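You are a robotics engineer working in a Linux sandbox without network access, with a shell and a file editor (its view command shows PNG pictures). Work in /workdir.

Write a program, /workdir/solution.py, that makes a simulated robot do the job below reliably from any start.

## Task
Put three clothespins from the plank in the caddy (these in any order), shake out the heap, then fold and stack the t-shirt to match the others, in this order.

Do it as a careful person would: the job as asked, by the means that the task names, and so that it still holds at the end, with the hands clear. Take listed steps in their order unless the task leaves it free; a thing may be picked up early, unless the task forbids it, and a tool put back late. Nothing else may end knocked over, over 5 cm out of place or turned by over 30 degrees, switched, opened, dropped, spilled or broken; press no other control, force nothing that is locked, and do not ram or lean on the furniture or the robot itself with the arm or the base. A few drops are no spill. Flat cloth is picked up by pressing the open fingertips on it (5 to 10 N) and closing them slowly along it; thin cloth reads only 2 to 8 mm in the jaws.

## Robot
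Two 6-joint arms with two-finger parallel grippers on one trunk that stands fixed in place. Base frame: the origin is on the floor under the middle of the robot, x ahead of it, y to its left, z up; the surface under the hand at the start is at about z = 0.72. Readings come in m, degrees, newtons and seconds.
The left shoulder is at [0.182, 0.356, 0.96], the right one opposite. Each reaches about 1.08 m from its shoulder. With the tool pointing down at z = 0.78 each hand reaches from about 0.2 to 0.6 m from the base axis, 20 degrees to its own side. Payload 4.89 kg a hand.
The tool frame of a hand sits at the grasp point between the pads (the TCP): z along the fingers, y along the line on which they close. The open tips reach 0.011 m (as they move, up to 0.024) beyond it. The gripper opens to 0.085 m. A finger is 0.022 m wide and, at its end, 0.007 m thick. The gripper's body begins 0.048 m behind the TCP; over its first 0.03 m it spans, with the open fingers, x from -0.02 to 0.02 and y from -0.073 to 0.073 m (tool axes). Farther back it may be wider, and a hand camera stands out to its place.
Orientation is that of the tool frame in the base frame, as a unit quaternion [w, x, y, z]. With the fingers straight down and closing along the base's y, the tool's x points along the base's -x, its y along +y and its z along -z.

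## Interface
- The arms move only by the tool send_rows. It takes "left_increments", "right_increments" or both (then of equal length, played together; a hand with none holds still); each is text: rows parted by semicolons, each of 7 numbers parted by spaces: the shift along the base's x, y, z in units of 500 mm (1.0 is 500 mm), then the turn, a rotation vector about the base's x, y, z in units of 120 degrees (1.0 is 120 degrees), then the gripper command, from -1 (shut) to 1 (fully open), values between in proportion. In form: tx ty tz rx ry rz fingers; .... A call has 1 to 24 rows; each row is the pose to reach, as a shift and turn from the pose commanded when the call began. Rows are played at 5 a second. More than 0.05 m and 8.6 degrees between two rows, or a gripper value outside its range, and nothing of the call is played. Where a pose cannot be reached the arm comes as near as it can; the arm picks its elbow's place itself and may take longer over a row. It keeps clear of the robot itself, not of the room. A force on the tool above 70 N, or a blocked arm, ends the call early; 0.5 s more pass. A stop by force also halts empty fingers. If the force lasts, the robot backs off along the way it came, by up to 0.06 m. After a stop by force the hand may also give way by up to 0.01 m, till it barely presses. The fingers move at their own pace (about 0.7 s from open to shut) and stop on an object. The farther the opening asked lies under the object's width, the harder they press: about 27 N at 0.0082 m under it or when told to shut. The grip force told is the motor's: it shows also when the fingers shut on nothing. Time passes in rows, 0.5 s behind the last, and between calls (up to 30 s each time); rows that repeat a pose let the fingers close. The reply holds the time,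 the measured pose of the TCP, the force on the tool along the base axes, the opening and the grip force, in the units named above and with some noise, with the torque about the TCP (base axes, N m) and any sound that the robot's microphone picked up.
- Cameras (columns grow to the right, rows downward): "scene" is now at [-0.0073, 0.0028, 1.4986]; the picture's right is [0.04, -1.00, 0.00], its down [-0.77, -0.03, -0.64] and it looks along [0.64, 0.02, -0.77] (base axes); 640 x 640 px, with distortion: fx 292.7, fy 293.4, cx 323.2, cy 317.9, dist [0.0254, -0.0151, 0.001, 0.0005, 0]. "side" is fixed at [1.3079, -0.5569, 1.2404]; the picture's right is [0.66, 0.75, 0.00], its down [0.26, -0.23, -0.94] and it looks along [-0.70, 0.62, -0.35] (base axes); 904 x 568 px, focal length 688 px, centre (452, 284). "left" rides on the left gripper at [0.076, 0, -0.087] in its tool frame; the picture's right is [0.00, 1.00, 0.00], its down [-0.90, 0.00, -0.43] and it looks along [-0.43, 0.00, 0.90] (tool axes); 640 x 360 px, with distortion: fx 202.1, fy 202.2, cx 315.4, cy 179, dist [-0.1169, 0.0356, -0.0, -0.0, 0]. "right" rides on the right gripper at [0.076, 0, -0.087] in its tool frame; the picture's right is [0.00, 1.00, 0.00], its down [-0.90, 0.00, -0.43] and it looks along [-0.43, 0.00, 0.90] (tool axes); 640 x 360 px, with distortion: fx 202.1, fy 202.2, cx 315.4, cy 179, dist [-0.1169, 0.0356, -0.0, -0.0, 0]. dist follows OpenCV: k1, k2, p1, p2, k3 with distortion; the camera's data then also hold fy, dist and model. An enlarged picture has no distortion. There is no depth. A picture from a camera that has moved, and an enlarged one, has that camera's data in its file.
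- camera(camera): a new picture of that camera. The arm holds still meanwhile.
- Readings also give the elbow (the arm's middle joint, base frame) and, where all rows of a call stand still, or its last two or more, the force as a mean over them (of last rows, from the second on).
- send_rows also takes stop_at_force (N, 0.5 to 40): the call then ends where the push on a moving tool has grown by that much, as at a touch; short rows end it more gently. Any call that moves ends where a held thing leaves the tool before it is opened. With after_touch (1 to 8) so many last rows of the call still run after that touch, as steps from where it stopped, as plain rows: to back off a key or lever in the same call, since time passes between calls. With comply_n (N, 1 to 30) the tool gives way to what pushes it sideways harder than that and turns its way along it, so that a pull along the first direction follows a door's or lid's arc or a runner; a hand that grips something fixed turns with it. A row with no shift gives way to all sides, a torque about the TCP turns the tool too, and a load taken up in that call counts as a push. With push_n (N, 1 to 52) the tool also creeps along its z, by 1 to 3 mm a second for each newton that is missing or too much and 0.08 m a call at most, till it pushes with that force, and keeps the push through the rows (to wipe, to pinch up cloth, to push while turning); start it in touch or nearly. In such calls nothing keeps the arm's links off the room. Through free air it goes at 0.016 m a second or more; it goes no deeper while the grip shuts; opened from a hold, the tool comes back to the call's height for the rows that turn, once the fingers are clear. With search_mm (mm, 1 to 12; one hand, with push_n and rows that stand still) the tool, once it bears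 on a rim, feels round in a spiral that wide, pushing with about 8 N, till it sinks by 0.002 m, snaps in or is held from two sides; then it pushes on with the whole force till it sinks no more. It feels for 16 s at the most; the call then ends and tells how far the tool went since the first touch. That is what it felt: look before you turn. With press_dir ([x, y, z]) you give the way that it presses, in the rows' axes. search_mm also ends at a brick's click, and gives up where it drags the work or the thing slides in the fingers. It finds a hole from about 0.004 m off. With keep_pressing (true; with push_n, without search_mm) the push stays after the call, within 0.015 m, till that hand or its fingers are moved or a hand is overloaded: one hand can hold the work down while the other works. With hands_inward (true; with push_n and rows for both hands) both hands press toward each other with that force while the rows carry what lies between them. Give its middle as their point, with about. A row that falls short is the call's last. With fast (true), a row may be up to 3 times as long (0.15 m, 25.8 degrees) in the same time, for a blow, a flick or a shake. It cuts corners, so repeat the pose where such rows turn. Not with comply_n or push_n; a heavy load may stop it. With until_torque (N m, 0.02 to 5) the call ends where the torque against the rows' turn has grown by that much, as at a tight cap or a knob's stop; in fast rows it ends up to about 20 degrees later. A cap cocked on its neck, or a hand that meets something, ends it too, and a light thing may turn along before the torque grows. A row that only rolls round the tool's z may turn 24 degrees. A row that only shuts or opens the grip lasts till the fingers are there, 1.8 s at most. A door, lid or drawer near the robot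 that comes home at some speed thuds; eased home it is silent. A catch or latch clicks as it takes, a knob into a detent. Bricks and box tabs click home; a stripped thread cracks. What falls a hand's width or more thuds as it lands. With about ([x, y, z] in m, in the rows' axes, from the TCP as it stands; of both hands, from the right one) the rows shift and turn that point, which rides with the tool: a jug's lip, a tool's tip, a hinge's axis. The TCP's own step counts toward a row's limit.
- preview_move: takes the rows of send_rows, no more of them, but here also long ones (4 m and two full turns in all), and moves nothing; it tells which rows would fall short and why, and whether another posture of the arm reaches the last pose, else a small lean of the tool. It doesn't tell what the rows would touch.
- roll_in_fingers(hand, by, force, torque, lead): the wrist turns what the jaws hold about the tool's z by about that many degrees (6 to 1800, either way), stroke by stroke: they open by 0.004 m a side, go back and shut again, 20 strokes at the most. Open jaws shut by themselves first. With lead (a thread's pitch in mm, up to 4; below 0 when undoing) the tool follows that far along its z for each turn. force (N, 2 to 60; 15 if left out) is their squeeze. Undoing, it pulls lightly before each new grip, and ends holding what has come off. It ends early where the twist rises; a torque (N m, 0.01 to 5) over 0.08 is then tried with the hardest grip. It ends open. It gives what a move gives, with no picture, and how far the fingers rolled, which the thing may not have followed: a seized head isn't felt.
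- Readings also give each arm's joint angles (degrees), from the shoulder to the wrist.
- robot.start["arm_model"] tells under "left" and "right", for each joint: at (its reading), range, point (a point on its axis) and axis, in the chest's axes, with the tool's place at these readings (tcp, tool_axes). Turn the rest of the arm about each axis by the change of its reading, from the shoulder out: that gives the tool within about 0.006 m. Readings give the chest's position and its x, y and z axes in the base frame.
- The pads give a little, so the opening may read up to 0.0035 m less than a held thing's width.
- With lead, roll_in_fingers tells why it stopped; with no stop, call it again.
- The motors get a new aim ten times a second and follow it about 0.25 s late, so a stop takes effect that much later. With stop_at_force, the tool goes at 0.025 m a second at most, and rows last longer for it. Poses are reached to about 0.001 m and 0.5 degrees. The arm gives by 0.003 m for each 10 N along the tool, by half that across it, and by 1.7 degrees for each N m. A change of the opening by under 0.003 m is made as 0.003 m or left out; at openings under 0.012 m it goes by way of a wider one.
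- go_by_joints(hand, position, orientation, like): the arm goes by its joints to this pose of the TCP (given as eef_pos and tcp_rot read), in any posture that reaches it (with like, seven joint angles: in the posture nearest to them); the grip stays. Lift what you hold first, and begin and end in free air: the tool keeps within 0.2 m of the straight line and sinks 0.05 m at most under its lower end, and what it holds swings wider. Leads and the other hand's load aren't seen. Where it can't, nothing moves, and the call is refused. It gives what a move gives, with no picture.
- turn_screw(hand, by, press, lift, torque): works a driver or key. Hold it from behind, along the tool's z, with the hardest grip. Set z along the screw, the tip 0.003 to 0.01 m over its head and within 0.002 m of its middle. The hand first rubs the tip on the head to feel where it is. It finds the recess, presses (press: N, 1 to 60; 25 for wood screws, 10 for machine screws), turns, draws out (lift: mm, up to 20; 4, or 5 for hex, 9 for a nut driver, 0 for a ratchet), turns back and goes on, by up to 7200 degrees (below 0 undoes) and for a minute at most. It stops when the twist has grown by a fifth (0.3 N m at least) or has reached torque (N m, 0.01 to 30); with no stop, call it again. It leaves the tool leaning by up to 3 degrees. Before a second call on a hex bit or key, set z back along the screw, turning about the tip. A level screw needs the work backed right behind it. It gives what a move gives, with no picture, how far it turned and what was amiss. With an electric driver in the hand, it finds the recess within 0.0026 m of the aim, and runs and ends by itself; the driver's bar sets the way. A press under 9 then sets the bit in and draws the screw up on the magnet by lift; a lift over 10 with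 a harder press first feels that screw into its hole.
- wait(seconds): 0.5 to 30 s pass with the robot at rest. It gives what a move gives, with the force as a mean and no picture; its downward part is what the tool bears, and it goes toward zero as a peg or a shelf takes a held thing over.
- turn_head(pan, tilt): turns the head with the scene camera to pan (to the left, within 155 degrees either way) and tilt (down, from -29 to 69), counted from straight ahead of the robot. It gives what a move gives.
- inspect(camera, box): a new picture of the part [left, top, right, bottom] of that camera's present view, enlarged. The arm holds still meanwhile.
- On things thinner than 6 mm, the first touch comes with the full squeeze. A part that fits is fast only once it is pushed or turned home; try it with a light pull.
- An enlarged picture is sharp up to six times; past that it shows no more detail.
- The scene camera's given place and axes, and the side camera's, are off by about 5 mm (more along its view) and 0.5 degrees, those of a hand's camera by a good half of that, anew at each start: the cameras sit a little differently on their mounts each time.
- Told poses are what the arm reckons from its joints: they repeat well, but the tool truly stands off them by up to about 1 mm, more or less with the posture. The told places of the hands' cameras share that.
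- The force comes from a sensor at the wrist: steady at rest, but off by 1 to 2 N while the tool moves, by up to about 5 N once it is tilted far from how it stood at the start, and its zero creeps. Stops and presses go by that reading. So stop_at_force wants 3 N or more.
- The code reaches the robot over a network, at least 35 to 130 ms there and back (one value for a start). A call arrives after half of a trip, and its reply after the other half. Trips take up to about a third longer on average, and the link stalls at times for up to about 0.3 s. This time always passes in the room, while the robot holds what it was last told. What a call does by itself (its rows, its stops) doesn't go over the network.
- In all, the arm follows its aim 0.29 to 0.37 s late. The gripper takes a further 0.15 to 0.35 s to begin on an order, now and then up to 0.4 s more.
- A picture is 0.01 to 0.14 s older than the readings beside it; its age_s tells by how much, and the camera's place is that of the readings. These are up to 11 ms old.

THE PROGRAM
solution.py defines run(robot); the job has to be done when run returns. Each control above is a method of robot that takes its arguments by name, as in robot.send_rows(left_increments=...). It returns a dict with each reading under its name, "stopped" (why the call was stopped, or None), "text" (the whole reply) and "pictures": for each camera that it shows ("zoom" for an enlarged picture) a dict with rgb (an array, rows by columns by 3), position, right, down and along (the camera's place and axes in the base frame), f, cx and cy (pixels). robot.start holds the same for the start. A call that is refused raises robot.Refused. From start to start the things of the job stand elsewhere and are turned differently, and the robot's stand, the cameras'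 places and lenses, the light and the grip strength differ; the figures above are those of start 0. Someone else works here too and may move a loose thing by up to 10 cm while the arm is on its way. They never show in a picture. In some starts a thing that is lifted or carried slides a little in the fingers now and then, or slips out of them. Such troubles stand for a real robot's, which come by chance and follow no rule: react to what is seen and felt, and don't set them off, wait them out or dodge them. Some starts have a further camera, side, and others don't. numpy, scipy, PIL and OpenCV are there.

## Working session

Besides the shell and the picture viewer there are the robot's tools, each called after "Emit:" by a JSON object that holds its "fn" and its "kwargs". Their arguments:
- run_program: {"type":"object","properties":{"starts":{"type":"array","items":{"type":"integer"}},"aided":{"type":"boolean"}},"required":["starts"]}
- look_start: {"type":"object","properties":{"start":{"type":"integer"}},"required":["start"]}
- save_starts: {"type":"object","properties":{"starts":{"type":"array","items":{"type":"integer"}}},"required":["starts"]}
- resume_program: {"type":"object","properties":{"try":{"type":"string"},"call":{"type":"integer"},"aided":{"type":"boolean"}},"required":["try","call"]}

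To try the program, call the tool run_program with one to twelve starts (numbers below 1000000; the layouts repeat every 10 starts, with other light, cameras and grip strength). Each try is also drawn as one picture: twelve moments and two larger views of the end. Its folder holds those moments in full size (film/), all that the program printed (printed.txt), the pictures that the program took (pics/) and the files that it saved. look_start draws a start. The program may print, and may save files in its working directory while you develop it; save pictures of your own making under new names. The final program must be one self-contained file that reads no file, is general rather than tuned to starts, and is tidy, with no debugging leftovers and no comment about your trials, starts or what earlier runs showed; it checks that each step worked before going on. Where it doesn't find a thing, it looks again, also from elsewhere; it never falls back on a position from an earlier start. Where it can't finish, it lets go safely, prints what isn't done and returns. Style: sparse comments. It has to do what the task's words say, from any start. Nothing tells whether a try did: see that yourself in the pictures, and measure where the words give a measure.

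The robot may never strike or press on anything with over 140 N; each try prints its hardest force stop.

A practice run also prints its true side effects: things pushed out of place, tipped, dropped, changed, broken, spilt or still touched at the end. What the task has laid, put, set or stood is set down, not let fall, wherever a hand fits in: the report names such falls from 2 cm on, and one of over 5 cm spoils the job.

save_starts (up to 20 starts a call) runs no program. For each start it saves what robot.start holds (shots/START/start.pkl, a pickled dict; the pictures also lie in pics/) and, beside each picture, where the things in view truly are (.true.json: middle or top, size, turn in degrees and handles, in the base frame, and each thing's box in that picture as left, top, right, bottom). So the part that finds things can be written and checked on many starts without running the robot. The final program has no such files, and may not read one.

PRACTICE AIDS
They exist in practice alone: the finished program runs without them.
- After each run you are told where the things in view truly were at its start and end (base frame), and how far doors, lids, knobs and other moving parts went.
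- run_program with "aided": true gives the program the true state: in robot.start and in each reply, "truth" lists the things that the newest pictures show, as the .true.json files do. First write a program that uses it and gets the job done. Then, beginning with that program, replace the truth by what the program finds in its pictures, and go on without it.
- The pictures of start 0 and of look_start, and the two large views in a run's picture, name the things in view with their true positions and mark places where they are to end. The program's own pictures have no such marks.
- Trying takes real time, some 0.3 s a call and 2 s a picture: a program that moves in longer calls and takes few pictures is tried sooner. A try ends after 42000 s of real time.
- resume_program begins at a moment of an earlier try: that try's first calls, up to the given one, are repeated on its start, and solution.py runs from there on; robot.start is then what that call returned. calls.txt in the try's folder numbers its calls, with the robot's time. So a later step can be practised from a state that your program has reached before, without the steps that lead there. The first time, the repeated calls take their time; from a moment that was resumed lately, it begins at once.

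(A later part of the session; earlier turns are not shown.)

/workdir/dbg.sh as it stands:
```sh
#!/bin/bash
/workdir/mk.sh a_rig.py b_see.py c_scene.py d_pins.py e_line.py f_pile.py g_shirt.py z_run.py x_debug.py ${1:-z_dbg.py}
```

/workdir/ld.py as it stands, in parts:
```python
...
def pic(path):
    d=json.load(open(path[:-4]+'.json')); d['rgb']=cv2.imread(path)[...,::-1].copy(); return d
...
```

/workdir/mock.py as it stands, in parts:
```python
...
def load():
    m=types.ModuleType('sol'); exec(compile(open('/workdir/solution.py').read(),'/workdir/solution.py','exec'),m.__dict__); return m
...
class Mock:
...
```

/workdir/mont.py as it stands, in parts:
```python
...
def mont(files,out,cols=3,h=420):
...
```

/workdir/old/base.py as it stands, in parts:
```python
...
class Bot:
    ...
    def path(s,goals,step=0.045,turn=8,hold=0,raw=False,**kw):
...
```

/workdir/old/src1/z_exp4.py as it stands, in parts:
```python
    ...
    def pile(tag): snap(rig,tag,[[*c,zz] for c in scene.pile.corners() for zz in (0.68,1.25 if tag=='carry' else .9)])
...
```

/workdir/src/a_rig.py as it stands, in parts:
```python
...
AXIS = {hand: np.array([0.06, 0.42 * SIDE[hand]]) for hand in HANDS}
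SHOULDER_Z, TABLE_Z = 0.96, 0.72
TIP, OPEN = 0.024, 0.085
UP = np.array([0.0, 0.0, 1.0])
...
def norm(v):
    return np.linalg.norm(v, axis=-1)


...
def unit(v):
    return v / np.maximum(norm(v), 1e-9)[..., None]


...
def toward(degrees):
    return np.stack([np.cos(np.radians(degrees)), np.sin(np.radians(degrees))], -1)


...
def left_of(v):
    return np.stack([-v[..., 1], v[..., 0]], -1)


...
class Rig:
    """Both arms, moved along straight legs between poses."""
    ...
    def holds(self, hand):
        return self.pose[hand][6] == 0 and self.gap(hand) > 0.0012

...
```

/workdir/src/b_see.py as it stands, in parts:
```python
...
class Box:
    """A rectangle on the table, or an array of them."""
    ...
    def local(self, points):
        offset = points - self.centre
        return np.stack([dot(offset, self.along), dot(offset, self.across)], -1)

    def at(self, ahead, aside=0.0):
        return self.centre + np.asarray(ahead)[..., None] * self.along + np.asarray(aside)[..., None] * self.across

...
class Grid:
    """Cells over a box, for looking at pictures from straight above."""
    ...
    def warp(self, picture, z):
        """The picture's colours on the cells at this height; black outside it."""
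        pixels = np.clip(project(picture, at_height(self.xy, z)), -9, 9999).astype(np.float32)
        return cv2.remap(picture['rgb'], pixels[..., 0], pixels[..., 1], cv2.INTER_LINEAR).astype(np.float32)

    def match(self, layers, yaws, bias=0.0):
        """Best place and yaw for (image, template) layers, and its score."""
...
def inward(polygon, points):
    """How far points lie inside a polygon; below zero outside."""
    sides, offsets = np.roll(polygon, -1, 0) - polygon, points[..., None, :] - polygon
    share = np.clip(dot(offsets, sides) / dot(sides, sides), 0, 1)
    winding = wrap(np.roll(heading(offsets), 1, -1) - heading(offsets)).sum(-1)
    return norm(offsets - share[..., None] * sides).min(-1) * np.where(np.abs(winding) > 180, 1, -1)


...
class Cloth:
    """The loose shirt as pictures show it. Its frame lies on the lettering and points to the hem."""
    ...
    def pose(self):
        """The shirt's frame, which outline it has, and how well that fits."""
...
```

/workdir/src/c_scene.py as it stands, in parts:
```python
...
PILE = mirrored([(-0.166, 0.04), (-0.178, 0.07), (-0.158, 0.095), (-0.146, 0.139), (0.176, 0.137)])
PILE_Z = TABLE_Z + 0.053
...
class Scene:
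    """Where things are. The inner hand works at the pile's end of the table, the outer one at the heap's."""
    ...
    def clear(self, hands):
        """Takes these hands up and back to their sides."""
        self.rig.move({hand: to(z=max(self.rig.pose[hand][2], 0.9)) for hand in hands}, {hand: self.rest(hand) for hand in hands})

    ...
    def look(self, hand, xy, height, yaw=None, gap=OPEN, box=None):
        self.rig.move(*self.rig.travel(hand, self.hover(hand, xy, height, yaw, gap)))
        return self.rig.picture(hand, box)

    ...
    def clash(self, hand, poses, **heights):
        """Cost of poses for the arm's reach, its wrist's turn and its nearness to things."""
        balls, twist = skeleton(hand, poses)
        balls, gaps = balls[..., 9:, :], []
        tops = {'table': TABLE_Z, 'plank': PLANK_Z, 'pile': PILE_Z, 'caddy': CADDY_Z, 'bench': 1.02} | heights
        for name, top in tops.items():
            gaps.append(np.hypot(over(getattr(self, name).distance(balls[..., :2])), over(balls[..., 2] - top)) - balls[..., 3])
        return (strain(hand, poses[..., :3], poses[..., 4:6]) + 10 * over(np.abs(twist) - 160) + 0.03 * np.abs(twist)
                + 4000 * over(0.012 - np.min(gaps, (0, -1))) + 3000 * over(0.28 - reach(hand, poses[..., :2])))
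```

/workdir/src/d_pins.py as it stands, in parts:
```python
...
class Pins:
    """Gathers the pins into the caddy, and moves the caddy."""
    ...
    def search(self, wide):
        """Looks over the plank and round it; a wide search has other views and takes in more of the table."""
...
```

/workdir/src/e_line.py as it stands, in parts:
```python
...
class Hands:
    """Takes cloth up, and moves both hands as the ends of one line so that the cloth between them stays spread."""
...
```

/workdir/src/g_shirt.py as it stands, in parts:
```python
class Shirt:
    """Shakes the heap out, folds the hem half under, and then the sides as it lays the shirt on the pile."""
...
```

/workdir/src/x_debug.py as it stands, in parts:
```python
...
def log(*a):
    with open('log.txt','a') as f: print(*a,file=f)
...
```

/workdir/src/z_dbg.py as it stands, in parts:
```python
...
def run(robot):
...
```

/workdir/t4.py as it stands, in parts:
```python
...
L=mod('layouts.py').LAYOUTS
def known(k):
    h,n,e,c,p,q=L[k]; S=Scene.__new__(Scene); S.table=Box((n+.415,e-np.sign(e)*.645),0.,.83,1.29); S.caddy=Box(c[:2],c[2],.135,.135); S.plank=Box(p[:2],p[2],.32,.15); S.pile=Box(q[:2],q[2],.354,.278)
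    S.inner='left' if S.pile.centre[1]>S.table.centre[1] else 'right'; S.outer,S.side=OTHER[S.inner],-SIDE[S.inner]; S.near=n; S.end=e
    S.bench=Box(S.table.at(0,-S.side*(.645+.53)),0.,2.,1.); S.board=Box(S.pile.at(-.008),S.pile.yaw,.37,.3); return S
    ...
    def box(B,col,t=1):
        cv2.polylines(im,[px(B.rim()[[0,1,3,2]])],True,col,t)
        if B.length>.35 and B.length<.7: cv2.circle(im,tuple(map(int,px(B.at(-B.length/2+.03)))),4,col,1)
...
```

```bash
cd /workdir && cat > mock4.py <<'E'
import sys,os; sys.path.insert(0,'/workdir')
import t4,mock,numpy as np
def go(k):
    m=mock.load(); R=mock.Mock(k); K=t4.known(k); B=m.Box; st={'stage':'heap','poly':np.array(t4.L[k][0])+m.toward(np.arange(0,360,40))*.14,'chest':None}; plans={}
    def init(s,rig):
        s.__dict__.update({n:B(v.centre,v.yaw,v.length,v.width) if hasattr(v,'yaw') else v for n,v in K.__dict__.items()}); s.rig=rig; s.clear(m.HANDS)
    m.Scene.__init__=init
    def see_pile(s,*a,**k): s.look(s.inner,s.pile.centre,.44); return s.pile
    def see_caddy(s,**k): s.look(s.inner,s.caddy.centre,.2); return s.caddy
    m.Scene.see_pile,m.Scene.see_caddy=see_pile,see_caddy
    m.Pins.search=m.Pins.gather=lambda s,*a:None; m.Pins.count=lambda s:3
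    mv=m.Rig.move
    def move(s,*L,**kw):
        o=mv(s,*L,**kw); return o or (R.tag=='draw_out' and 'touch' in kw)
    m.Rig.move=move
    def see(sh,pictures,z=0):
        S,rig=sh.scene,sh.rig; c=m.Cloth.__new__(m.Cloth); c.grid=g=sh.grid; s=R.tag; pose=rig.pose; pl=st['poly']; c.chest=st['chest']
        if s=='hang_up' and rig.holds(S.outer):
            w=m.unit(pose[S.outer][4:6]); e=pose[S.outer][:2]; pl=np.array([e-.47*w,e-.2*w+.08*m.left_of(w),e-.2*w-.08*m.left_of(w)])
        if s=='open_diagonal':
            a=pose[S.inner][:2]; pl=np.array([a,a+[0,S.side*.7],a+[.44,S.side*.3]]); c.chest=B(a,0.) if k%2 else None
        c.mask=m.inward(pl,g.xy)>0; c.points=g.xy[c.mask]; return c
    m.Shirt.see=see
    for cls,n in [(m.Shirt,n) for n in ('hang_up','open_diagonal','fold_across','spread','stack')]+[(m.Pile,'draw_out'),(m.Pile,'push_home'),(m.Pins,'move_caddy')]:
        def mk(f,n):
            def g(*a): R.tag=n; return f(*a)
            return g
        setattr(cls,n,mk(getattr(cls,n),n))
    lay=m.Shirt.lay
    def lay_(s,plans,shape=None,jaw=None):
        o=lay(s,plans,shape,jaw)
        if o and shape is not None:
            f=min((p[3] for p in plans),key=lambda f:m.norm(f.at(.13 if shape is m.SHIRT else .02)-s.spot)); st.update(poly=f.at(*shape.T),chest=f); R.tag='flat'
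        return o
    m.Shirt.lay=lay_
    ta=m.Hands.tauten; m.Hands.tauten=lambda s,line,z,most: ta(s,line,z,.7 if most>.72 else .5)
    m.run(R)
os.makedirs('/tmp/mock',exist_ok=True); os.chdir('/tmp/mock')
for k in sys.argv[1:]:
    os.system('rm -f /tmp/mock/*'); print('start',k); go(int(k)); os.system("grep -c '^< best_stroke' log.txt; grep -A30 Traceback log.txt")
E
python mock4.py 0 2 3 2>&1 | cut -c1-180; grep -E '^(< best_stroke|> push|< see_pile)' /tmp/mock/log.txt | cut -c1-150
```

```text
8
8
9
start 0
The pins are in the caddy and the shirt is on its pile.
time 233.0 calls 149
start 2
        call 30 open_diagonal {'mast left': (0.04)}
        call 31 open_diagonal {'mast left': (0.01)}
        call 33 fold_across {'clear': ((0.028), 6, 6, 11)}
The pins are in the caddy and the shirt is on its pile.
time 227.40000000000006 calls 147
start 3
        call 65 stack {'mast left': (0.08)}
        call 66 stack {'mast left': (0.08)}
        call 67 stack {'mast left': (0.07)}
The pins are in the caddy and the shirt is on its pile.
time 241.60000000000002 calls 152
< see_pile Box([ 0.508 -0.81 ] 183.0 0.354 0.278)
< best_stroke ([ 0.383 -0.726], 403.000, 0.223, Box([ 0.623 -0.703] 157.7 0.354 0.278))
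< see_pile Box([ 0.623 -0.703] 157.7 0.354 0.278)
< best_stroke ([ 0.478 -0.741], 437.653, 0.228, Box([ 0.675 -0.545] 132.8 0.354 0.278))
< see_pile Box([ 0.675 -0.545] 132.8 0.354 0.278)
< best_stroke ([ 0.683 -0.687], 172.842, 0.236, Box([ 0.504 -0.527] 106.2 0.354 0.278))
< see_pile Box([ 0.504 -0.527] 106.2 0.354 0.278)
< best_stroke ([ 0.557 -0.386], 366.249, 0.095, Box([ 0.577 -0.506] 96.9 0.354 0.278))
< see_pile Box([ 0.577 -0.506] 96.9 0.354 0.278)
> push_home (0.770) 
< see_pile Box([ 0.577 -0.506] 96.9 0.354 0.278)
< best_stroke ([ 0.446 -0.343], 256.917, 0.132, Box([ 0.6   -0.571] 119.8 0.354 0.278))
< see_pile Box([ 0.6   -0.571] 119.8 0.354 0.278)
< best_stroke ([ 0.652 -0.38 ], 229.764, 0.139, Box([ 0.559 -0.684] 134.0 0.354 0.278))
< see_pile Box([ 0.559 -0.684] 134.0 0.354 0.278)
< best_stroke ([ 0.562 -0.486], 224.005, 0.122, Box([ 0.538 -0.758] 153.9 0.354 0.278))
< see_pile Box([ 0.538 -0.758] 153.9 0.354 0.278)
< best_stroke ([ 0.474 -0.571], 223.867, 0.136, Box([ 0.518 -0.803] 180.7 0.354 0.278))
< see_pile Box([ 0.518 -0.803] 180.7 0.354 0.278)
< best_stroke ([ 0.677 -0.691], 180.684, 0.014, Box([ 0.507 -0.807] 182.3 0.354 0.278))
< see_pile Box([ 0.507 -0.807] 182.3 0.354 0.278)
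```

```bash
cd /workdir && python - <<'E'
p='src/c_scene.py'; s=open(p).read()
s=s.replace('''        balls, gaps = balls[..., 9:, :], []
''','''        balls = balls[..., 9:, :]
        gaps = [norm(balls[..., :2] - MAST) - 0.08 - balls[..., 3]]
''')
open(p,'w').write(s)
p='src/a_rig.py'; s=open(p).read()
s=s.replace("SHOULDER_Z, TABLE_Z = 0.96, 0.72\n","MAST = np.array([-0.04, 0.0])\nSHOULDER_Z, TABLE_Z = 0.96, 0.72\n")
open(p,'w').write(s)
E
./dbg.sh; python mock4.py 2 7 2>&1 | cut -c1-180; cp -r src old/src3
```

```text
8
5
start 2
        call 30 open_diagonal {'mast left': (0.08)}
        call 31 open_diagonal {'mast left': (0.08), 'clear': ((0.032), 5, 1, 4)}
The pins are in the caddy and the shirt is on its pile.
time 227.40000000000006 calls 147
start 7
The pins are in the caddy and the shirt is on its pile.
time 201.10000000000008 calls 133
```

Emit:
{"fn": "run_program", "kwargs": {"starts": [0,1,2,3,4,5,6,7,8,9,13,16]}}

```text
start 0: the program ran to its end; ended at 383 s after 188 calls; force stops 0; side effects: crew pile was pushed out of place; picture: runs/016_start0/film.png
truly, at the start (base frame, m): clothespin middle [0.734, 0.301, 0.728], turned -76.0 degrees; peg tub top [0.521, 0.262, 0.724], turned -140.0 degrees; clothespin middle [0.834, 0.469, 0.742], turned -104.0 degrees; clothespin middle [0.934, 0.444, 0.742], turned 33.0 degrees; orange t-shirt middle [0.668, -0.204, 0.764], its own corners (two of the hem, then the upper outer ends) [[0.751, -0.159, 0.724], [0.666, -0.226, 0.722], [0.692, -0.054, 0.732], [0.755, -0.232, 0.721]], the middle of its top edge [0.554, -0.218, 0.724], 12% lying open
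truly, at the end (base frame, m): clothespin middle [0.494, 0.743, 0.732], turned 40.0 degrees; peg tub top [0.515, 0.721, 0.724], turned -140.0 degrees; clothespin middle [0.534, 0.697, 0.732], turned 40.0 degrees; clothespin middle [0.515, 0.721, 0.732], turned -140.0 degrees; orange t-shirt middle [0.674, -0.05, 0.728], its own corners (two of the hem, then the upper outer ends) [[0.797, -0.274, 0.722], [0.464, 0.015, 0.733], [0.429, 0.018, 0.721], [0.843, -0.271, 0.737]], the middle of its top edge [0.568, -0.207, 0.722], 50% lying open; folded orange t-shirt middle [0.677, 0.371, 0.762], turned 153.0 degrees; folded orange t-shirt middle [0.657, 0.368, 0.737], turned 137.0 degrees
Not done: out of time
time 383.0 calls 188

start 1: the program ran to its end; ended at 317 s after 161 calls; force stops 1, the hardest at 70 N; side effects: crew pile was pushed out of place; crew pile was pushed out of place; picture: runs/016_start1/film.png
truly, at the start (base frame, m): clothespin middle [0.789, 0.293, 0.742], turned 89.0 degrees; peg tub top [0.489, 0.235, 0.724], turned 23.0 degrees; clothespin middle [0.968, 0.325, 0.728], turned -77.0 degrees; clothespin middle [0.875, 0.389, 0.729], turned 176.0 degrees; orange t-shirt middle [0.589, -0.317, 0.764], its own corners (two of the hem, then the upper outer ends) [[0.677, -0.282, 0.724], [0.585, -0.339, 0.722], [0.628, -0.171, 0.732], [0.673, -0.354, 0.721]], the middle of its top edge [0.474, -0.32, 0.724], 12% lying open; plank middle [0.759, 0.293, 0.727], turned 89.0 degrees; folded orange t-shirt middle [0.838, 0.592, 0.763], turned 90.0 degrees; folded orange t-shirt middle [0.821, 0.601, 0.743], turned 87.0 degrees; caddy middle [0.489, 0.235, 0.742], turned 23.0 degrees; shirt board middle [0.83, 0.596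, 0.727], turned 88.0 degrees
truly, at the end (base frame, m): clothespin middle [0.333, 0.641, 0.732], turned 24.0 degrees; peg tub top [0.349, 0.614, 0.724], turned 23.0 degrees; clothespin middle [0.362, 0.588, 0.733], turned -156.0 degrees; clothespin middle [0.352, 0.616, 0.732], turned 24.0 degrees; orange t-shirt middle [0.587, -0.077, 0.728], its own corners (two of the hem, then the upper outer ends) [[0.393, 0.028, 0.722], [0.802, 0.004, 0.722], [0.859, -0.034, 0.721], [0.335, 0.055, 0.736]], the middle of its top edge [0.602, 0.11, 0.722], 51% lying open
Not done: out of time
time 317.0 calls 161

start 2: the program ran to its end; ended at 360 s after 174 calls; force stops 0; side effects: none; picture: runs/016_start2/film.png
truly, at the start (base frame, m): clothespin middle [0.796, -0.028, 0.742], turned 90.0 degrees; peg tub top [0.593, -0.027, 0.736], turned 172.0 degrees; clothespin middle [0.953, -0.016, 0.736], turned -4.0 degrees; clothespin middle [0.693, -0.163, 0.728], turned -152.0 degrees; orange t-shirt middle [0.626, -0.714, 0.764], its own corners (two of the hem, then the upper outer ends) [[0.72, -0.718, 0.724], [0.613, -0.731, 0.722], [0.723, -0.597, 0.732], [0.686, -0.782, 0.721]], the middle of its top edge [0.521, -0.667, 0.724], 12% lying open; caddy middle [0.59, -0.027, 0.754], turned 172.0 degrees; plank middle [0.766, -0.028, 0.727], turned 90.0 degrees; folded orange t-shirt middle [0.851, 0.253, 0.763], turned 94.0 degrees; folded orange t-shirt middle [0.834, 0.255, 0.743], turned 91.0 degrees; shirt board middle [0.842, 0.256, 0.727], turned 93.0 degrees
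truly, at the end (base frame, m): clothespin middle [0.375, 0.236, 0.732], turned 171.0 degrees; peg tub top [0.379, 0.263, 0.724], turned 171.0 degrees; clothespin middle [0.388, 0.289, 0.732], turned 171.0 degrees; clothespin middle [0.369, 0.264, 0.732], turned -9.0 degrees; orange t-shirt middle [0.576, -0.257, 0.727], its own corners (two of the hem, then the upper outer ends) [[0.989, -0.208, 0.728], [0.666, 0.102, 0.742], [0.24, -0.216, 0.719], [0.681, -0.608, 0.748]], the middle of its top edge [0.497, -0.296, 0.726], 76% lying open
Not done: out of time
time 359.8 calls 174

start 3: the program ran to its end; ended at 437 s after 220 calls; force stops 0; side effects: none; picture: runs/016_start3/film.png
truly, at the start (base frame, m): clothespin middle [0.579, -0.501, 0.742], turned 66.0 degrees; peg tub top [0.655, -0.36, 0.724], turned -108.0 degrees; clothespin middle [0.528, -0.391, 0.728], turned 105.0 degrees; clothespin middle [0.716, -0.582, 0.739], turned -31.0 degrees; orange t-shirt middle [0.785, 0.112, 0.764], its own corners (two of the hem, then the upper outer ends) [[0.697, 0.078, 0.724], [0.789, 0.134, 0.722], [0.744, -0.034, 0.732], [0.702, 0.15, 0.721]], the middle of its top edge [0.9, 0.113, 0.724], 12% lying open; plank middle [0.545, -0.52, 0.727], turned -90.0 degrees; caddy middle [0.655, -0.36, 0.742], turned -108.0 degrees; folded orange t-shirt middle [0.508, -0.81, 0.763], turned -87.0 degrees; folded orange t-shirt middle [0.525, -0.814, 0.743], turned -89.0 degrees
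truly, at the end (base frame, m): clothespin middle [0.638, -0.381, 0.732], turned 161.0 degrees; peg tub top [0.652, -0.356, 0.724], turned -109.0 degrees; clothespin middle [0.658, -0.323, 0.732], turned -19.0 degrees; clothespin middle [0.65, -0.353, 0.732], turned 161.0 degrees; orange t-shirt middle [0.475, -0.813, 0.784], its own corners (two of the hem, then the upper outer ends) [[0.63, -0.743, 0.779], [0.577, -0.825, 0.778], [0.534, -0.742, 0.774], [0.528, -0.838, 0.788]], the middle of its top edge [0.665, -0.813, 0.775], 29% lying open
The pins are in the caddy and the shirt is on its pile.
time 436.9 calls 220

start 4: the program ran to its end; ended at 368 s after 195 calls; force stops 0; side effects: crew pile was pushed out of place; picture: runs/016_start4/film.png
truly, at the start (base frame, m): clothespin middle [0.657, 0.379, 0.728], turned 98.0 degrees; peg tub top [0.762, 0.198, 0.734], turned 64.0 degrees; clothespin middle [1.083, 0.337, 0.728], turned 11.0 degrees; clothespin middle [0.89, 0.293, 0.742], turned 86.0 degrees; orange t-shirt middle [0.687, -0.353, 0.764], its own corners (two of the hem, then the upper outer ends) [[0.781, -0.362, 0.724], [0.673, -0.37, 0.722], [0.789, -0.241, 0.732], [0.743, -0.424, 0.721]], the middle of its top edge [0.584, -0.302, 0.724], 12% lying open; caddy middle [0.762, 0.195, 0.753], turned 64.0 degrees; plank middle [0.86, 0.295, 0.727], turned 86.0 degrees
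truly, at the end (base frame, m): clothespin middle [0.729, 0.206, 0.743], turned 63.0 degrees; peg tub top [0.756, 0.197, 0.734], turned 64.0 degrees; clothespin middle [0.78, 0.173, 0.74], turned 63.0 degrees; clothespin middle [0.757, 0.195, 0.742], turned -116.0 degrees; orange t-shirt middle [0.913, 0.546, 0.784], its own corners (two of the hem, then the upper outer ends) [[0.82, 0.471, 0.775], [0.786, 0.556, 0.79], [0.853, 0.481, 0.783], [0.879, 0.585, 0.774]], the middle of its top edge [0.751, 0.438, 0.775], 30% lying open
Not done: putting the pile back (the pile is not in sight)
time 367.9 calls 195

start 5: the program ran to its end; ended at 432 s after 217 calls; force stops 0; side effects: crew pile was pushed out of place; picture: runs/016_start5/film.png
truly, at the start (base frame, m): clothespin middle [1.087, 0.194, 0.728], turned 176.0 degrees; peg tub top [0.701, 0.302, 0.737], turned 126.0 degrees; clothespin middle [0.873, 0.238, 0.728], turned -36.0 degrees; clothespin middle [0.88, 0.38, 0.742], turned 89.0 degrees; orange t-shirt middle [0.586, -0.268, 0.764], its own corners (two of the hem, then the upper outer ends) [[0.679, -0.284, 0.724], [0.571, -0.284, 0.722], [0.697, -0.164, 0.732], [0.637, -0.343, 0.721]], the middle of its top edge [0.488, -0.209, 0.724], 12% lying open
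truly, at the end (base frame, m): clothespin middle [0.682, 0.306, 0.746], turned 3.0 degrees; peg tub top [0.688, 0.282, 0.734], turned 95.0 degrees; clothespin middle [0.69, 0.253, 0.738], turned 8.0 degrees; clothespin middle [0.687, 0.279, 0.742], turned -176.0 degrees; orange t-shirt middle [0.818, 0.571, 0.786], its own corners (two of the hem, then the upper outer ends) [[0.762, 0.474, 0.775], [0.69, 0.525, 0.79], [0.787, 0.525, 0.79], [0.758, 0.573, 0.774]], the middle of its top edge [0.687, 0.438, 0.775], 30% lying open
Not done: putting the pile back (the pile is not in sight)
time 432.1 calls 217

start 6: the program ran to its end; ended at 540 s after 295 calls; force stops 0; side effects: crew pile was pushed out of place; picture: runs/016_start6/film.png
truly, at the start (base frame, m): clothespin middle [0.311, -0.368, 0.728], turned 148.0 degrees; clothespin middle [0.326, -0.452, 0.728], turned 164.0 degrees; clothespin middle [0.551, -0.615, 0.742], turned -89.0 degrees; orange t-shirt middle [0.784, 0.017, 0.764], its own corners (two of the hem, then the upper outer ends) [[0.692, 0.039, 0.724], [0.8, 0.032, 0.722], [0.668, -0.08, 0.732], [0.738, 0.095, 0.721]], the middle of its top edge [0.879, -0.048, 0.724], 12% lying open; plank middle [0.581, -0.614, 0.727], turned -89.0 degrees; folded orange t-shirt middle [0.474, -0.88, 0.763], turned -89.0 degrees
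truly, at the end (base frame, m): clothespin middle [0.813, -0.744, 0.732], turned -172.0 degrees; peg tub top [0.82, -0.776, 0.724], turned 97.0 degrees; clothespin middle [0.817, -0.804, 0.732], turned 5.0 degrees; clothespin middle [0.817, -0.775, 0.732], turned -171.0 degrees; orange t-shirt middle [0.511, -0.751, 0.785], its own corners (two of the hem, then the upper outer ends) [[0.642, -0.777, 0.775], [0.584, -0.854, 0.79], [0.579, -0.747, 0.783], [0.53, -0.802, 0.775]], the middle of its top edge [0.68, -0.817, 0.775], 30% lying open
Not done: putting the pile back (the pile is not back in its place)
time 539.7 calls 295

start 7: the program ran to its end; ended at 420 s after 227 calls; force stops 0; side effects: none; picture: runs/016_start7/film.png
truly, at the start (base frame, m): clothespin middle [0.631, 0.135, 0.728], turned 63.0 degrees; peg tub top [0.48, 0.06, 0.724], turned -13.0 degrees; clothespin middle [1.026, 0.162, 0.728], turned 108.0 degrees; clothespin middle [0.831, 0.126, 0.742], turned 75.0 degrees; orange t-shirt middle [0.627, -0.486, 0.764], its own corners (two of the hem, then the upper outer ends) [[0.721, -0.486, 0.724], [0.614, -0.504, 0.722], [0.719, -0.365, 0.732], [0.689, -0.552, 0.721]], the middle of its top edge [0.52, -0.443, 0.724], 12% lying open; caddy middle [0.48, 0.06, 0.742], turned -13.0 degrees
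truly, at the end (base frame, m): clothespin middle [0.465, 0.028, 0.732], turned -13.0 degrees; peg tub top [0.471, 0.057, 0.724], turned -13.0 degrees; clothespin middle [0.482, 0.087, 0.732], turned 167.0 degrees; clothespin middle [0.475, 0.057, 0.732], turned -12.0 degrees; orange t-shirt middle [0.881, 0.432, 0.785], its own corners (two of the hem, then the upper outer ends) [[0.777, 0.399, 0.785], [0.749, 0.467, 0.78], [0.835, 0.421, 0.797], [0.817, 0.472, 0.774]], the middle of its top edge [0.69, 0.406, 0.775], 30% lying open
Not done: putting the pile back (the pile is not in sight)
time 419.9 calls 227

start 8: the program ran to its end; ended at 353 s after 195 calls; force stops 0; side effects: none; picture: runs/016_start8/film.png
truly, at the start (base frame, m): clothespin middle [1.018, 0.379, 0.729], turned -94.0 degrees; peg tub top [0.458, 0.45, 0.724], turned -15.0 degrees; clothespin middle [0.862, 0.458, 0.742], turned 105.0 degrees; clothespin middle [0.888, 0.24, 0.728], turned -157.0 degrees; orange t-shirt middle [0.693, -0.237, 0.764], its own corners (two of the hem, then the upper outer ends) [[0.788, -0.236, 0.724], [0.681, -0.256, 0.722], [0.783, -0.115, 0.732], [0.757, -0.302, 0.721]], the middle of its top edge [0.586, -0.198, 0.724], 12% lying open; caddy middle [0.458, 0.45, 0.742], turned -15.0 degrees; plank middle [0.834, 0.417, 0.727], turned 84.0 degrees
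truly, at the end (base frame, m): clothespin middle [0.421, 0.723, 0.732], turned -107.0 degrees; peg tub top [0.455, 0.715, 0.724], turned -15.0 degrees; clothespin middle [0.488, 0.71, 0.732], turned -105.0 degrees; clothespin middle [0.451, 0.717, 0.733], turned -105.0 degrees; orange t-shirt middle [0.56, 0.019, 0.731], its own corners (two of the hem, then the upper outer ends) [[0.462, -0.14, 0.722], [0.447, 0.182, 0.721], [0.529, 0.231, 0.724], [0.493, -0.162, 0.722]], the middle of its top edge [0.411, 0.039, 0.722], 47% lying open
Not done: out of time
time 352.6 calls 195

start 9: the program ran to its end; ended at 470 s after 242 calls; force stops 0; side effects: crew pile was pushed out of place; picture: runs/016_start9/film.png
truly, at the start (base frame, m): clothespin middle [0.997, 0.338, 0.728], turned -7.0 degrees; peg tub top [0.617, 0.221, 0.734], turned -69.0 degrees; clothespin middle [0.846, 0.253, 0.742], turned -74.0 degrees; clothespin middle [0.794, 0.314, 0.742], turned 83.0 degrees; orange t-shirt middle [0.596, -0.39, 0.764], its own corners (two of the hem, then the upper outer ends) [[0.691, -0.389, 0.724], [0.584, -0.409, 0.722], [0.686, -0.268, 0.732], [0.66, -0.455, 0.721]], the middle of its top edge [0.489, -0.351, 0.724], 12% lying open; caddy middle [0.617, 0.219, 0.752], turned -69.0 degrees; plank middle [0.764, 0.318, 0.727], turned 83.0 degrees; folded orange t-shirt middle [0.812, 0.601, 0.763], turned 98.0 degrees; folded orange t-shirt middle [0.796, 0.598, 0.743], turned 96.0 degrees; shirt board middle [0.804, 0.604, 0.727], turned 97.0 degrees
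truly, at the end (base frame, m): clothespin middle [0.606, 0.241, 0.744], turned 13.0 degrees; peg tub top [0.616, 0.211, 0.733], turned -77.0 degrees; clothespin middle [0.621, 0.188, 0.739], turned 14.0 degrees; clothespin middle [0.616, 0.208, 0.741], turned 13.0 degrees; orange t-shirt middle [0.784, 0.48, 0.785], its own corners (two of the hem, then the upper outer ends) [[0.788, 0.332, 0.784], [0.698, 0.384, 0.775], [0.83, 0.438, 0.774], [0.763, 0.414, 0.783]], the middle of its top edge [0.721, 0.306, 0.775], 30% lying open
Not done: putting the pile back (the pile is not back in its place)
time 469.6 calls 242

start 13: the program ran to its end; ended at 454 s after 233 calls; force stops 0; side effects: crew pile was pushed out of place; picture: runs/016_start13/film.png
truly, at the start (base frame, m): clothespin middle [0.579, -0.501, 0.742], turned 66.0 degrees; peg tub top [0.655, -0.36, 0.724], turned -108.0 degrees; clothespin middle [0.528, -0.391, 0.728], turned 105.0 degrees; clothespin middle [0.716, -0.582, 0.739], turned -31.0 degrees; orange t-shirt middle [0.785, 0.112, 0.764], its own corners (two of the hem, then the upper outer ends) [[0.697, 0.078, 0.724], [0.789, 0.134, 0.722], [0.744, -0.034, 0.732], [0.702, 0.15, 0.721]], the middle of its top edge [0.9, 0.113, 0.724], 12% lying open; plank middle [0.545, -0.52, 0.727], turned -90.0 degrees; caddy middle [0.655, -0.36, 0.742], turned -108.0 degrees
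truly, at the end (base frame, m): clothespin middle [0.607, -0.399, 0.732], turned -17.0 degrees; peg tub top [0.648, -0.356, 0.724], turned -107.0 degrees; clothespin middle [0.618, -0.363, 0.732], turned 163.0 degrees; clothespin middle [0.613, -0.381, 0.732], turned 163.0 degrees; orange t-shirt middle [0.51, -0.585, 0.784], its own corners (two of the hem, then the upper outer ends) [[0.603, -0.704, 0.778], [0.523, -0.688, 0.775], [0.57, -0.622, 0.774], [0.488, -0.658, 0.783]], the middle of its top edge [0.534, -0.775, 0.775], 30% lying open
Not done: putting the pile back (the pile is not in sight)
time 453.8 calls 233

start 16: the program ran to its end; ended at 506 s after 263 calls; force stops 0; side effects: none; picture: runs/016_start16/film.png
truly, at the start (base frame, m): clothespin middle [0.311, -0.368, 0.728], turned 148.0 degrees; peg tub top [0.835, -0.808, 0.724], turned 100.0 degrees; clothespin middle [0.326, -0.452, 0.728], turned 164.0 degrees; clothespin middle [0.551, -0.615, 0.742], turned -89.0 degrees; orange t-shirt middle [0.784, 0.017, 0.764], its own corners (two of the hem, then the upper outer ends) [[0.692, 0.039, 0.724], [0.8, 0.032, 0.722], [0.668, -0.08, 0.732], [0.738, 0.095, 0.721]], the middle of its top edge [0.879, -0.048, 0.724], 12% lying open
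truly, at the end (base frame, m): clothespin middle [0.808, -0.767, 0.732], turned 13.0 degrees; peg tub top [0.819, -0.799, 0.724], turned 100.0 degrees; clothespin middle [0.821, -0.825, 0.732], turned -171.0 degrees; clothespin middle [0.813, -0.797, 0.732], turned -168.0 degrees; orange t-shirt middle [0.462, -0.888, 0.784], its own corners (two of the hem, then the upper outer ends) [[0.583, -0.81, 0.778], [0.577, -0.924, 0.779], [0.541, -0.848, 0.778], [0.492, -0.935, 0.774]], the middle of its top edge [0.653, -0.834, 0.775], 30% lying open
The pins are in the caddy and the shirt is on its pile.
time 506.1 calls 263
```

```bash
cd /workdir; ls runs/016_start3 runs/016_start3/pics | head -120 | tr '\n' ' '; for k in 0 1 2 3 4 5 6 7 8 9 13 16; do echo; echo "== $k"; python - $k <<'E'
import re,sys
t=open('runs/016_start%s/log.txt'%sys.argv[1]).read().split('\n'); T=0; W=0; out=[]
for l in t:
    m=re.search(r'w(\d+) t([\d.]+)\+([\d.]+)',l)
    if m: T=float(m[2])+float(m[3]); W+=int(m[1])
    m=re.match(r'> (hang_up|open_diagonal|spread|fold_across|stack|put_down|draw_out|push_home|move_caddy|search)',l)
    if m: out.append('%s@%.0f'%(m[1],T))
    m=re.match(r'< pose .*arr\((\d+), 2\), ([\d.]+)',l)
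    if m: out.append('fit%s'%m[2][:4])
    if l.startswith('!') and not l.startswith(('! adv','! shake_out','! do')): out.append(l[:70])
    if l.startswith('lay False'): out.append('NOLAY')
print(' '.join(out),'wall',W)
E
done
```

```text
runs/016_start3: calls.txt d01_stretch_scene.jpg d01_stretch_side.jpg d02_stretch_scene.jpg d02_stretch_side.jpg d03_open_diagonal0_scene.jpg d03_open_diagonal0_side.jpg d04_open_diagonal2_scene.jpg d04_open_diagonal2_side.jpg d05_fold_across0_scene.jpg d05_fold_across0_side.jpg d06_fold_across2_scene.jpg d06_fold_across2_side.jpg d07_stack0_scene.jpg d07_stack0_side.jpg d08_stack2_scene.jpg d08_stack2_side.jpg d09_stack3_scene.jpg d09_stack3_side.jpg d10_stack4_scene.jpg d10_stack4_side.jpg d11_stack5_scene.jpg d11_stack5_side.jpg d12_pile_scene.jpg d12_pile_side.jpg d13_pile_scene.jpg d13_pile_side.jpg film film.png log.txt pics printed.txt solution.py  runs/016_start3/pics: 000_left.json 000_left.png 000_right.json 000_right.png 000_scene.json 000_scene.png 000_side.json 000_side.png 002_left.json 002_left.png 003_right.json 003_right.png 004_scene.json 004_scene.png 008_right.json 008_right.png 011_zoom.json 011_zoom.png 013_zoom.json 013_zoom.png 015_zoom.json 015_zoom.png 018_right.json 018_right.png 030_right.json 030_right.png 032_zoom.json 032_zoom.png 039_right.json 039_right.png 045_right.json 045_right.png 047_zoom.json 047_zoom.png 049_zoom.json 049_zoom.png 056_right.json 056_right.png 062_right.json 062_right.png 063_zoom.json 063_zoom.png 065_zoom.json 065_zoom.png 072_right.json 072_right.png 078_right.json 078_right.png 079_zoom.json 079_zoom.png 081_left.json 081_left.png 082_right.json 082_right.png 086_left.json 086_left.png 093_right.json 093_right.png 098_zoom.json 098_zoom.png 099_zoom.json 099_zoom.png 104_left.json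 104_left.png 112_zoom.json 112_zoom.png 113_zoom.json 113_zoom.png 116_zoom.json 116_zoom.png 117_zoom.json 117_zoom.png 119_zoom.json 119_zoom.png 120_zoom.json 120_zoom.png 125_left.json 125_left.png 126_right.json 126_right.png 132_zoom.json 132_zoom.png 133_zoom.json 133_zoom.png 
== 0
search@10 move_caddy@18 fit0.50 hang_up@131 open_diagonal@156 fit0.73 spread@202 fit0.81 fold_across@233 fit0.85 spread@261 fit0.80 fold_across@294 fit0.89 draw_out@323 wall 11681

== 1
search@7 move_caddy@14 search@94 fit0.45 hang_up@128 open_diagonal@152 fit0.89 fold_across@198 fit0.90 draw_out@232 ! draw_out stopped in row 19 (left hand): the force on the tool passed put_down@312 wall 8073

== 2
search@8 move_caddy@16 fit0.53 hang_up@111 ! pinch_tip the cloth is out of reach ! hang_up the cloth is out of reach put_down@130 fit0.00 hang_up@145 ! pinch_tip the cloth is out of reach ! hang_up the cloth is out of reach put_down@165 fit0.00 hang_up@181 ! pinch_tip the cloth is out of reach ! hang_up the cloth is out of reach put_down@201 fit0.00 hang_up@216 ! pinch_tip the cloth is out of reach ! hang_up the cloth is out of reach put_down@237 fit0.00 hang_up@252 ! pinch_tip the cloth is out of reach ! hang_up the cloth is out of reach put_down@274 fit0.00 hang_up@289 open_diagonal@314 wall 12771

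== 3
search@7 move_caddy@16 fit0.52 hang_up@114 open_diagonal@137 fit0.81 fold_across@185 fit0.88 draw_out@216 fit0.88 stack@286 push_home@320 move_caddy@401 wall 10672

== 4
search@7 move_caddy@15 fit0.51 hang_up@109 open_diagonal@133 fit0.84 fold_across@183 fit0.90 draw_out@217 fit0.90 stack@253 push_home@287 ! see_pile the pile is not in sight ! push_home the pile is not in sight move_caddy@328 wall 10478

== 5
search@8 move_caddy@18 fit0.51 hang_up@112 open_diagonal@136 fit0.85 fold_across@183 fit0.92 draw_out@216 fit0.92 stack@299 push_home@334 ! see_pile the pile is not in sight ! push_home the pile is not in sight move_caddy@359 wall 10998

== 6
search@7 move_caddy@16 search@86 search@100 fit0.52 hang_up@129 open_diagonal@153 fit0.87 fold_across@197 NOLAY spread@197 fit0.86 fold_across@232 fit0.91 draw_out@264 fit0.91 stack@343 push_home@372 ! push_home the pile is not back in its place move_caddy@512 wall 12657

== 7
search@6 move_caddy@15 fit0.51 hang_up@106 open_diagonal@128 fit0.84 fold_across@178 fit0.87 spread@209 fit0.84 fold_across@242 fit0.89 draw_out@270 fit0.89 stack@303 push_home@335 ! see_pile the pile is not in sight ! push_home the pile is not in sight move_caddy@386 wall 11940

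== 8
search@7 move_caddy@15 ! see_caddy stopped in row 5 (left hand): the held thing left the tool ! place stopped in row 5 (left hand): the held thing left the tool; th search@54 search@112 fit0.50 hang_up@142 open_diagonal@166 fit0.90 fold_across@214 fit0.84 spread@239 fit0.80 fold_across@272 fit0.86 spread@297 fit0.77 spread@329 wall 12128

== 9
search@7 move_caddy@16 fit0.52 hang_up@106 open_diagonal@131 fit0.85 fold_across@177 fit0.91 draw_out@205 fit0.89 stack@241 push_home@272 ! push_home the pile is not back in its place move_caddy@401 wall 11546

== 13
search@7 move_caddy@17 fit0.51 hang_up@115 open_diagonal@139 fit0.60 hang_up@185 open_diagonal@207 fit0.89 fold_across@257 fit0.91 draw_out@286 fit0.92 stack@338 push_home@368 ! see_pile the pile is not in sight ! push_home the pile is not in sight move_caddy@380 wall 12510

== 16
search@8 move_caddy@16 fit0.48 hang_up@112 open_diagonal@135 fit0.91 fold_across@185 fit0.87 draw_out@218 fit0.88 stack@285 push_home@320 move_caddy@480 wall 11920
```

View /workdir/runs/016_start3/film.png

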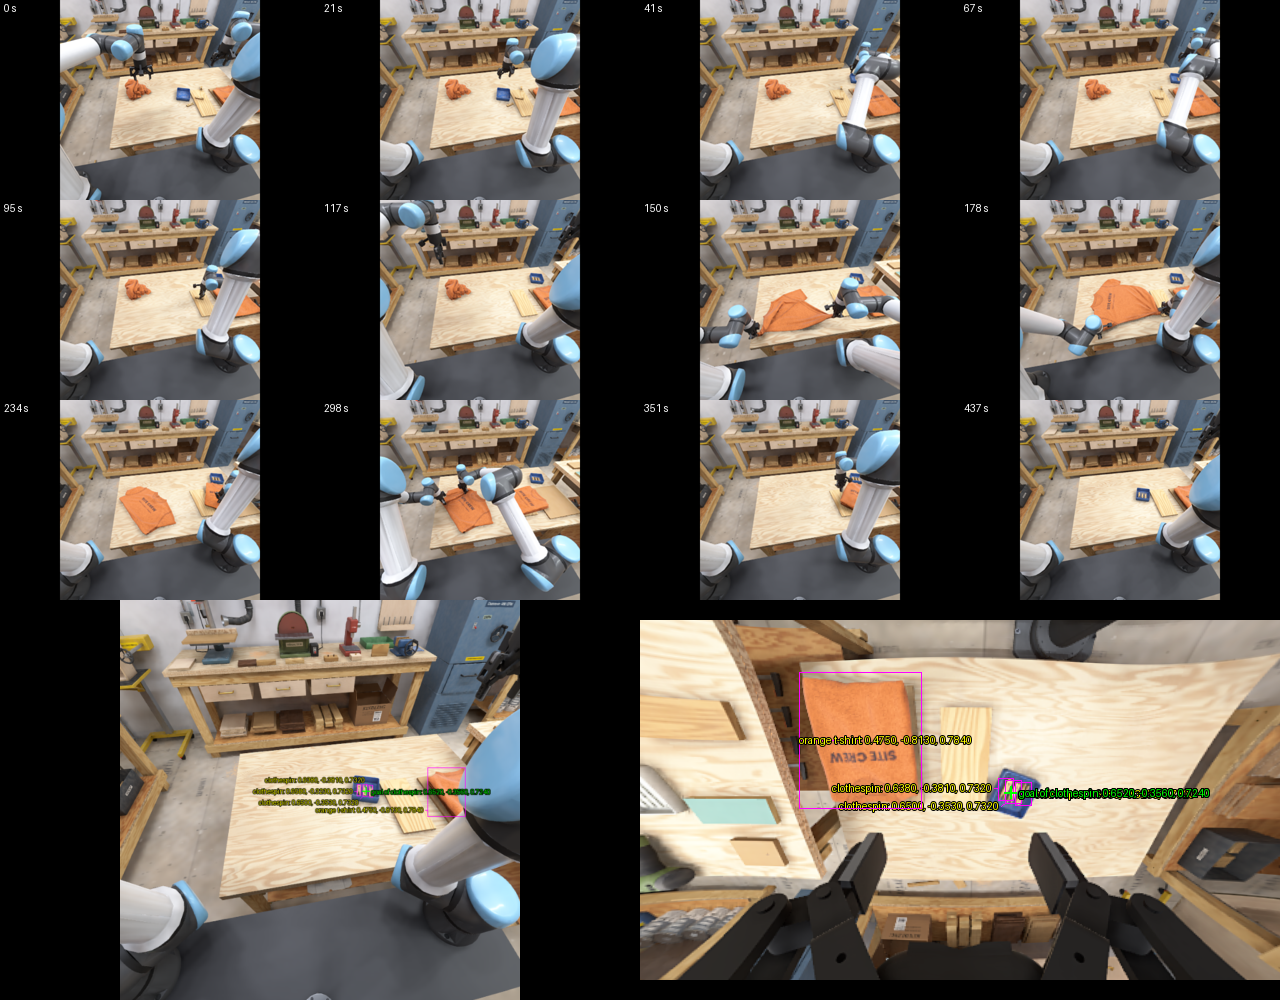

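```bash
cd /workdir && cat > an.py <<'E'
import sys,re,glob,os; sys.path.insert(0,'/workdir')
from t4 import *
def events(run):
    """(call number, text) for each log line"""
    n=0; out=[]
    for l in open(f'/workdir/runs/{run}/log.txt').read().split('\n'):
        m=re.match(r'  \[(\d+) ',l)
        if m: n=int(m[1])
        out.append((n,l))
    return out
def picn(run,n): return pic(glob.glob(f'/workdir/runs/{run}/pics/{n:03d}_*.png')[0])
def pbox(l):
    m=re.search(r'Box\(\[ *(\S+) +(\S+?) *\] (\S+) (\S+) (\S+?)\)',l); v=list(map(float,m.groups())); return Box(v[:2],*v[2:])
def ortho(p,B,z,L=.52,W=.46,cell=.001):
    g=Grid(Box(B.centre,B.yaw,L,W),cell); im=g.warp(p,z).astype(np.uint8)[...,::-1].copy()
    def px(xy): return np.round((g.box.local(np.array(xy))+[L/2,W/2])/cell)[...,::-1].astype(np.int32)
    return im,px
def label(im,t): cv2.putText(im,t,(5,22),0,.7,(255,0,0),2); return im
E
cat > /tmp/a1.py <<'E'
exec(open('/workdir/an.py').read())
ims=[]
for k in sys.argv[2:]:
    run='%s_start%s'%(sys.argv[1],k); ev=events(run)
    i=[j for j,(n,l) in enumerate(ev) if l.startswith('> push_home')][0]
    nb,B=[(n,pbox(l)) for n,l in ev[:i] if l.startswith('< see_pile')][-1]
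    na=[n for n,l in ev[i:] if ' came ' in l][0]
    if k==sys.argv[2]: im,px=ortho(picn(run,nb),B,PILE_Z); cv2.polylines(im,[px(B.at(*PILE.T))],True,(0,255,0),1); ims.append(label(im,'before'))
    im,px=ortho(picn(run,na),B,PILE_Z+.012); cv2.polylines(im,[px(B.at(*PILE.T))],True,(0,255,0),1); ims.append(label(im,k))
mont(ims,'v/m.jpg',5,400)
E
python /tmp/a1.py 016 3 4 5 6 7 9 13 16
```

```text
Traceback (most recent call last):
  File "/tmp/a1.py", line 9, in <module>
    im,px=ortho(picn(run,na),B,PILE_Z+.012); cv2.polylines(im,[px(B.at(*PILE.T))],True,(0,255,0),1); ims.append(label(im,k))
                ~~~~^^^^^^^^
  File "<string>", line 11, in picn
IndexError: list index out of range
```

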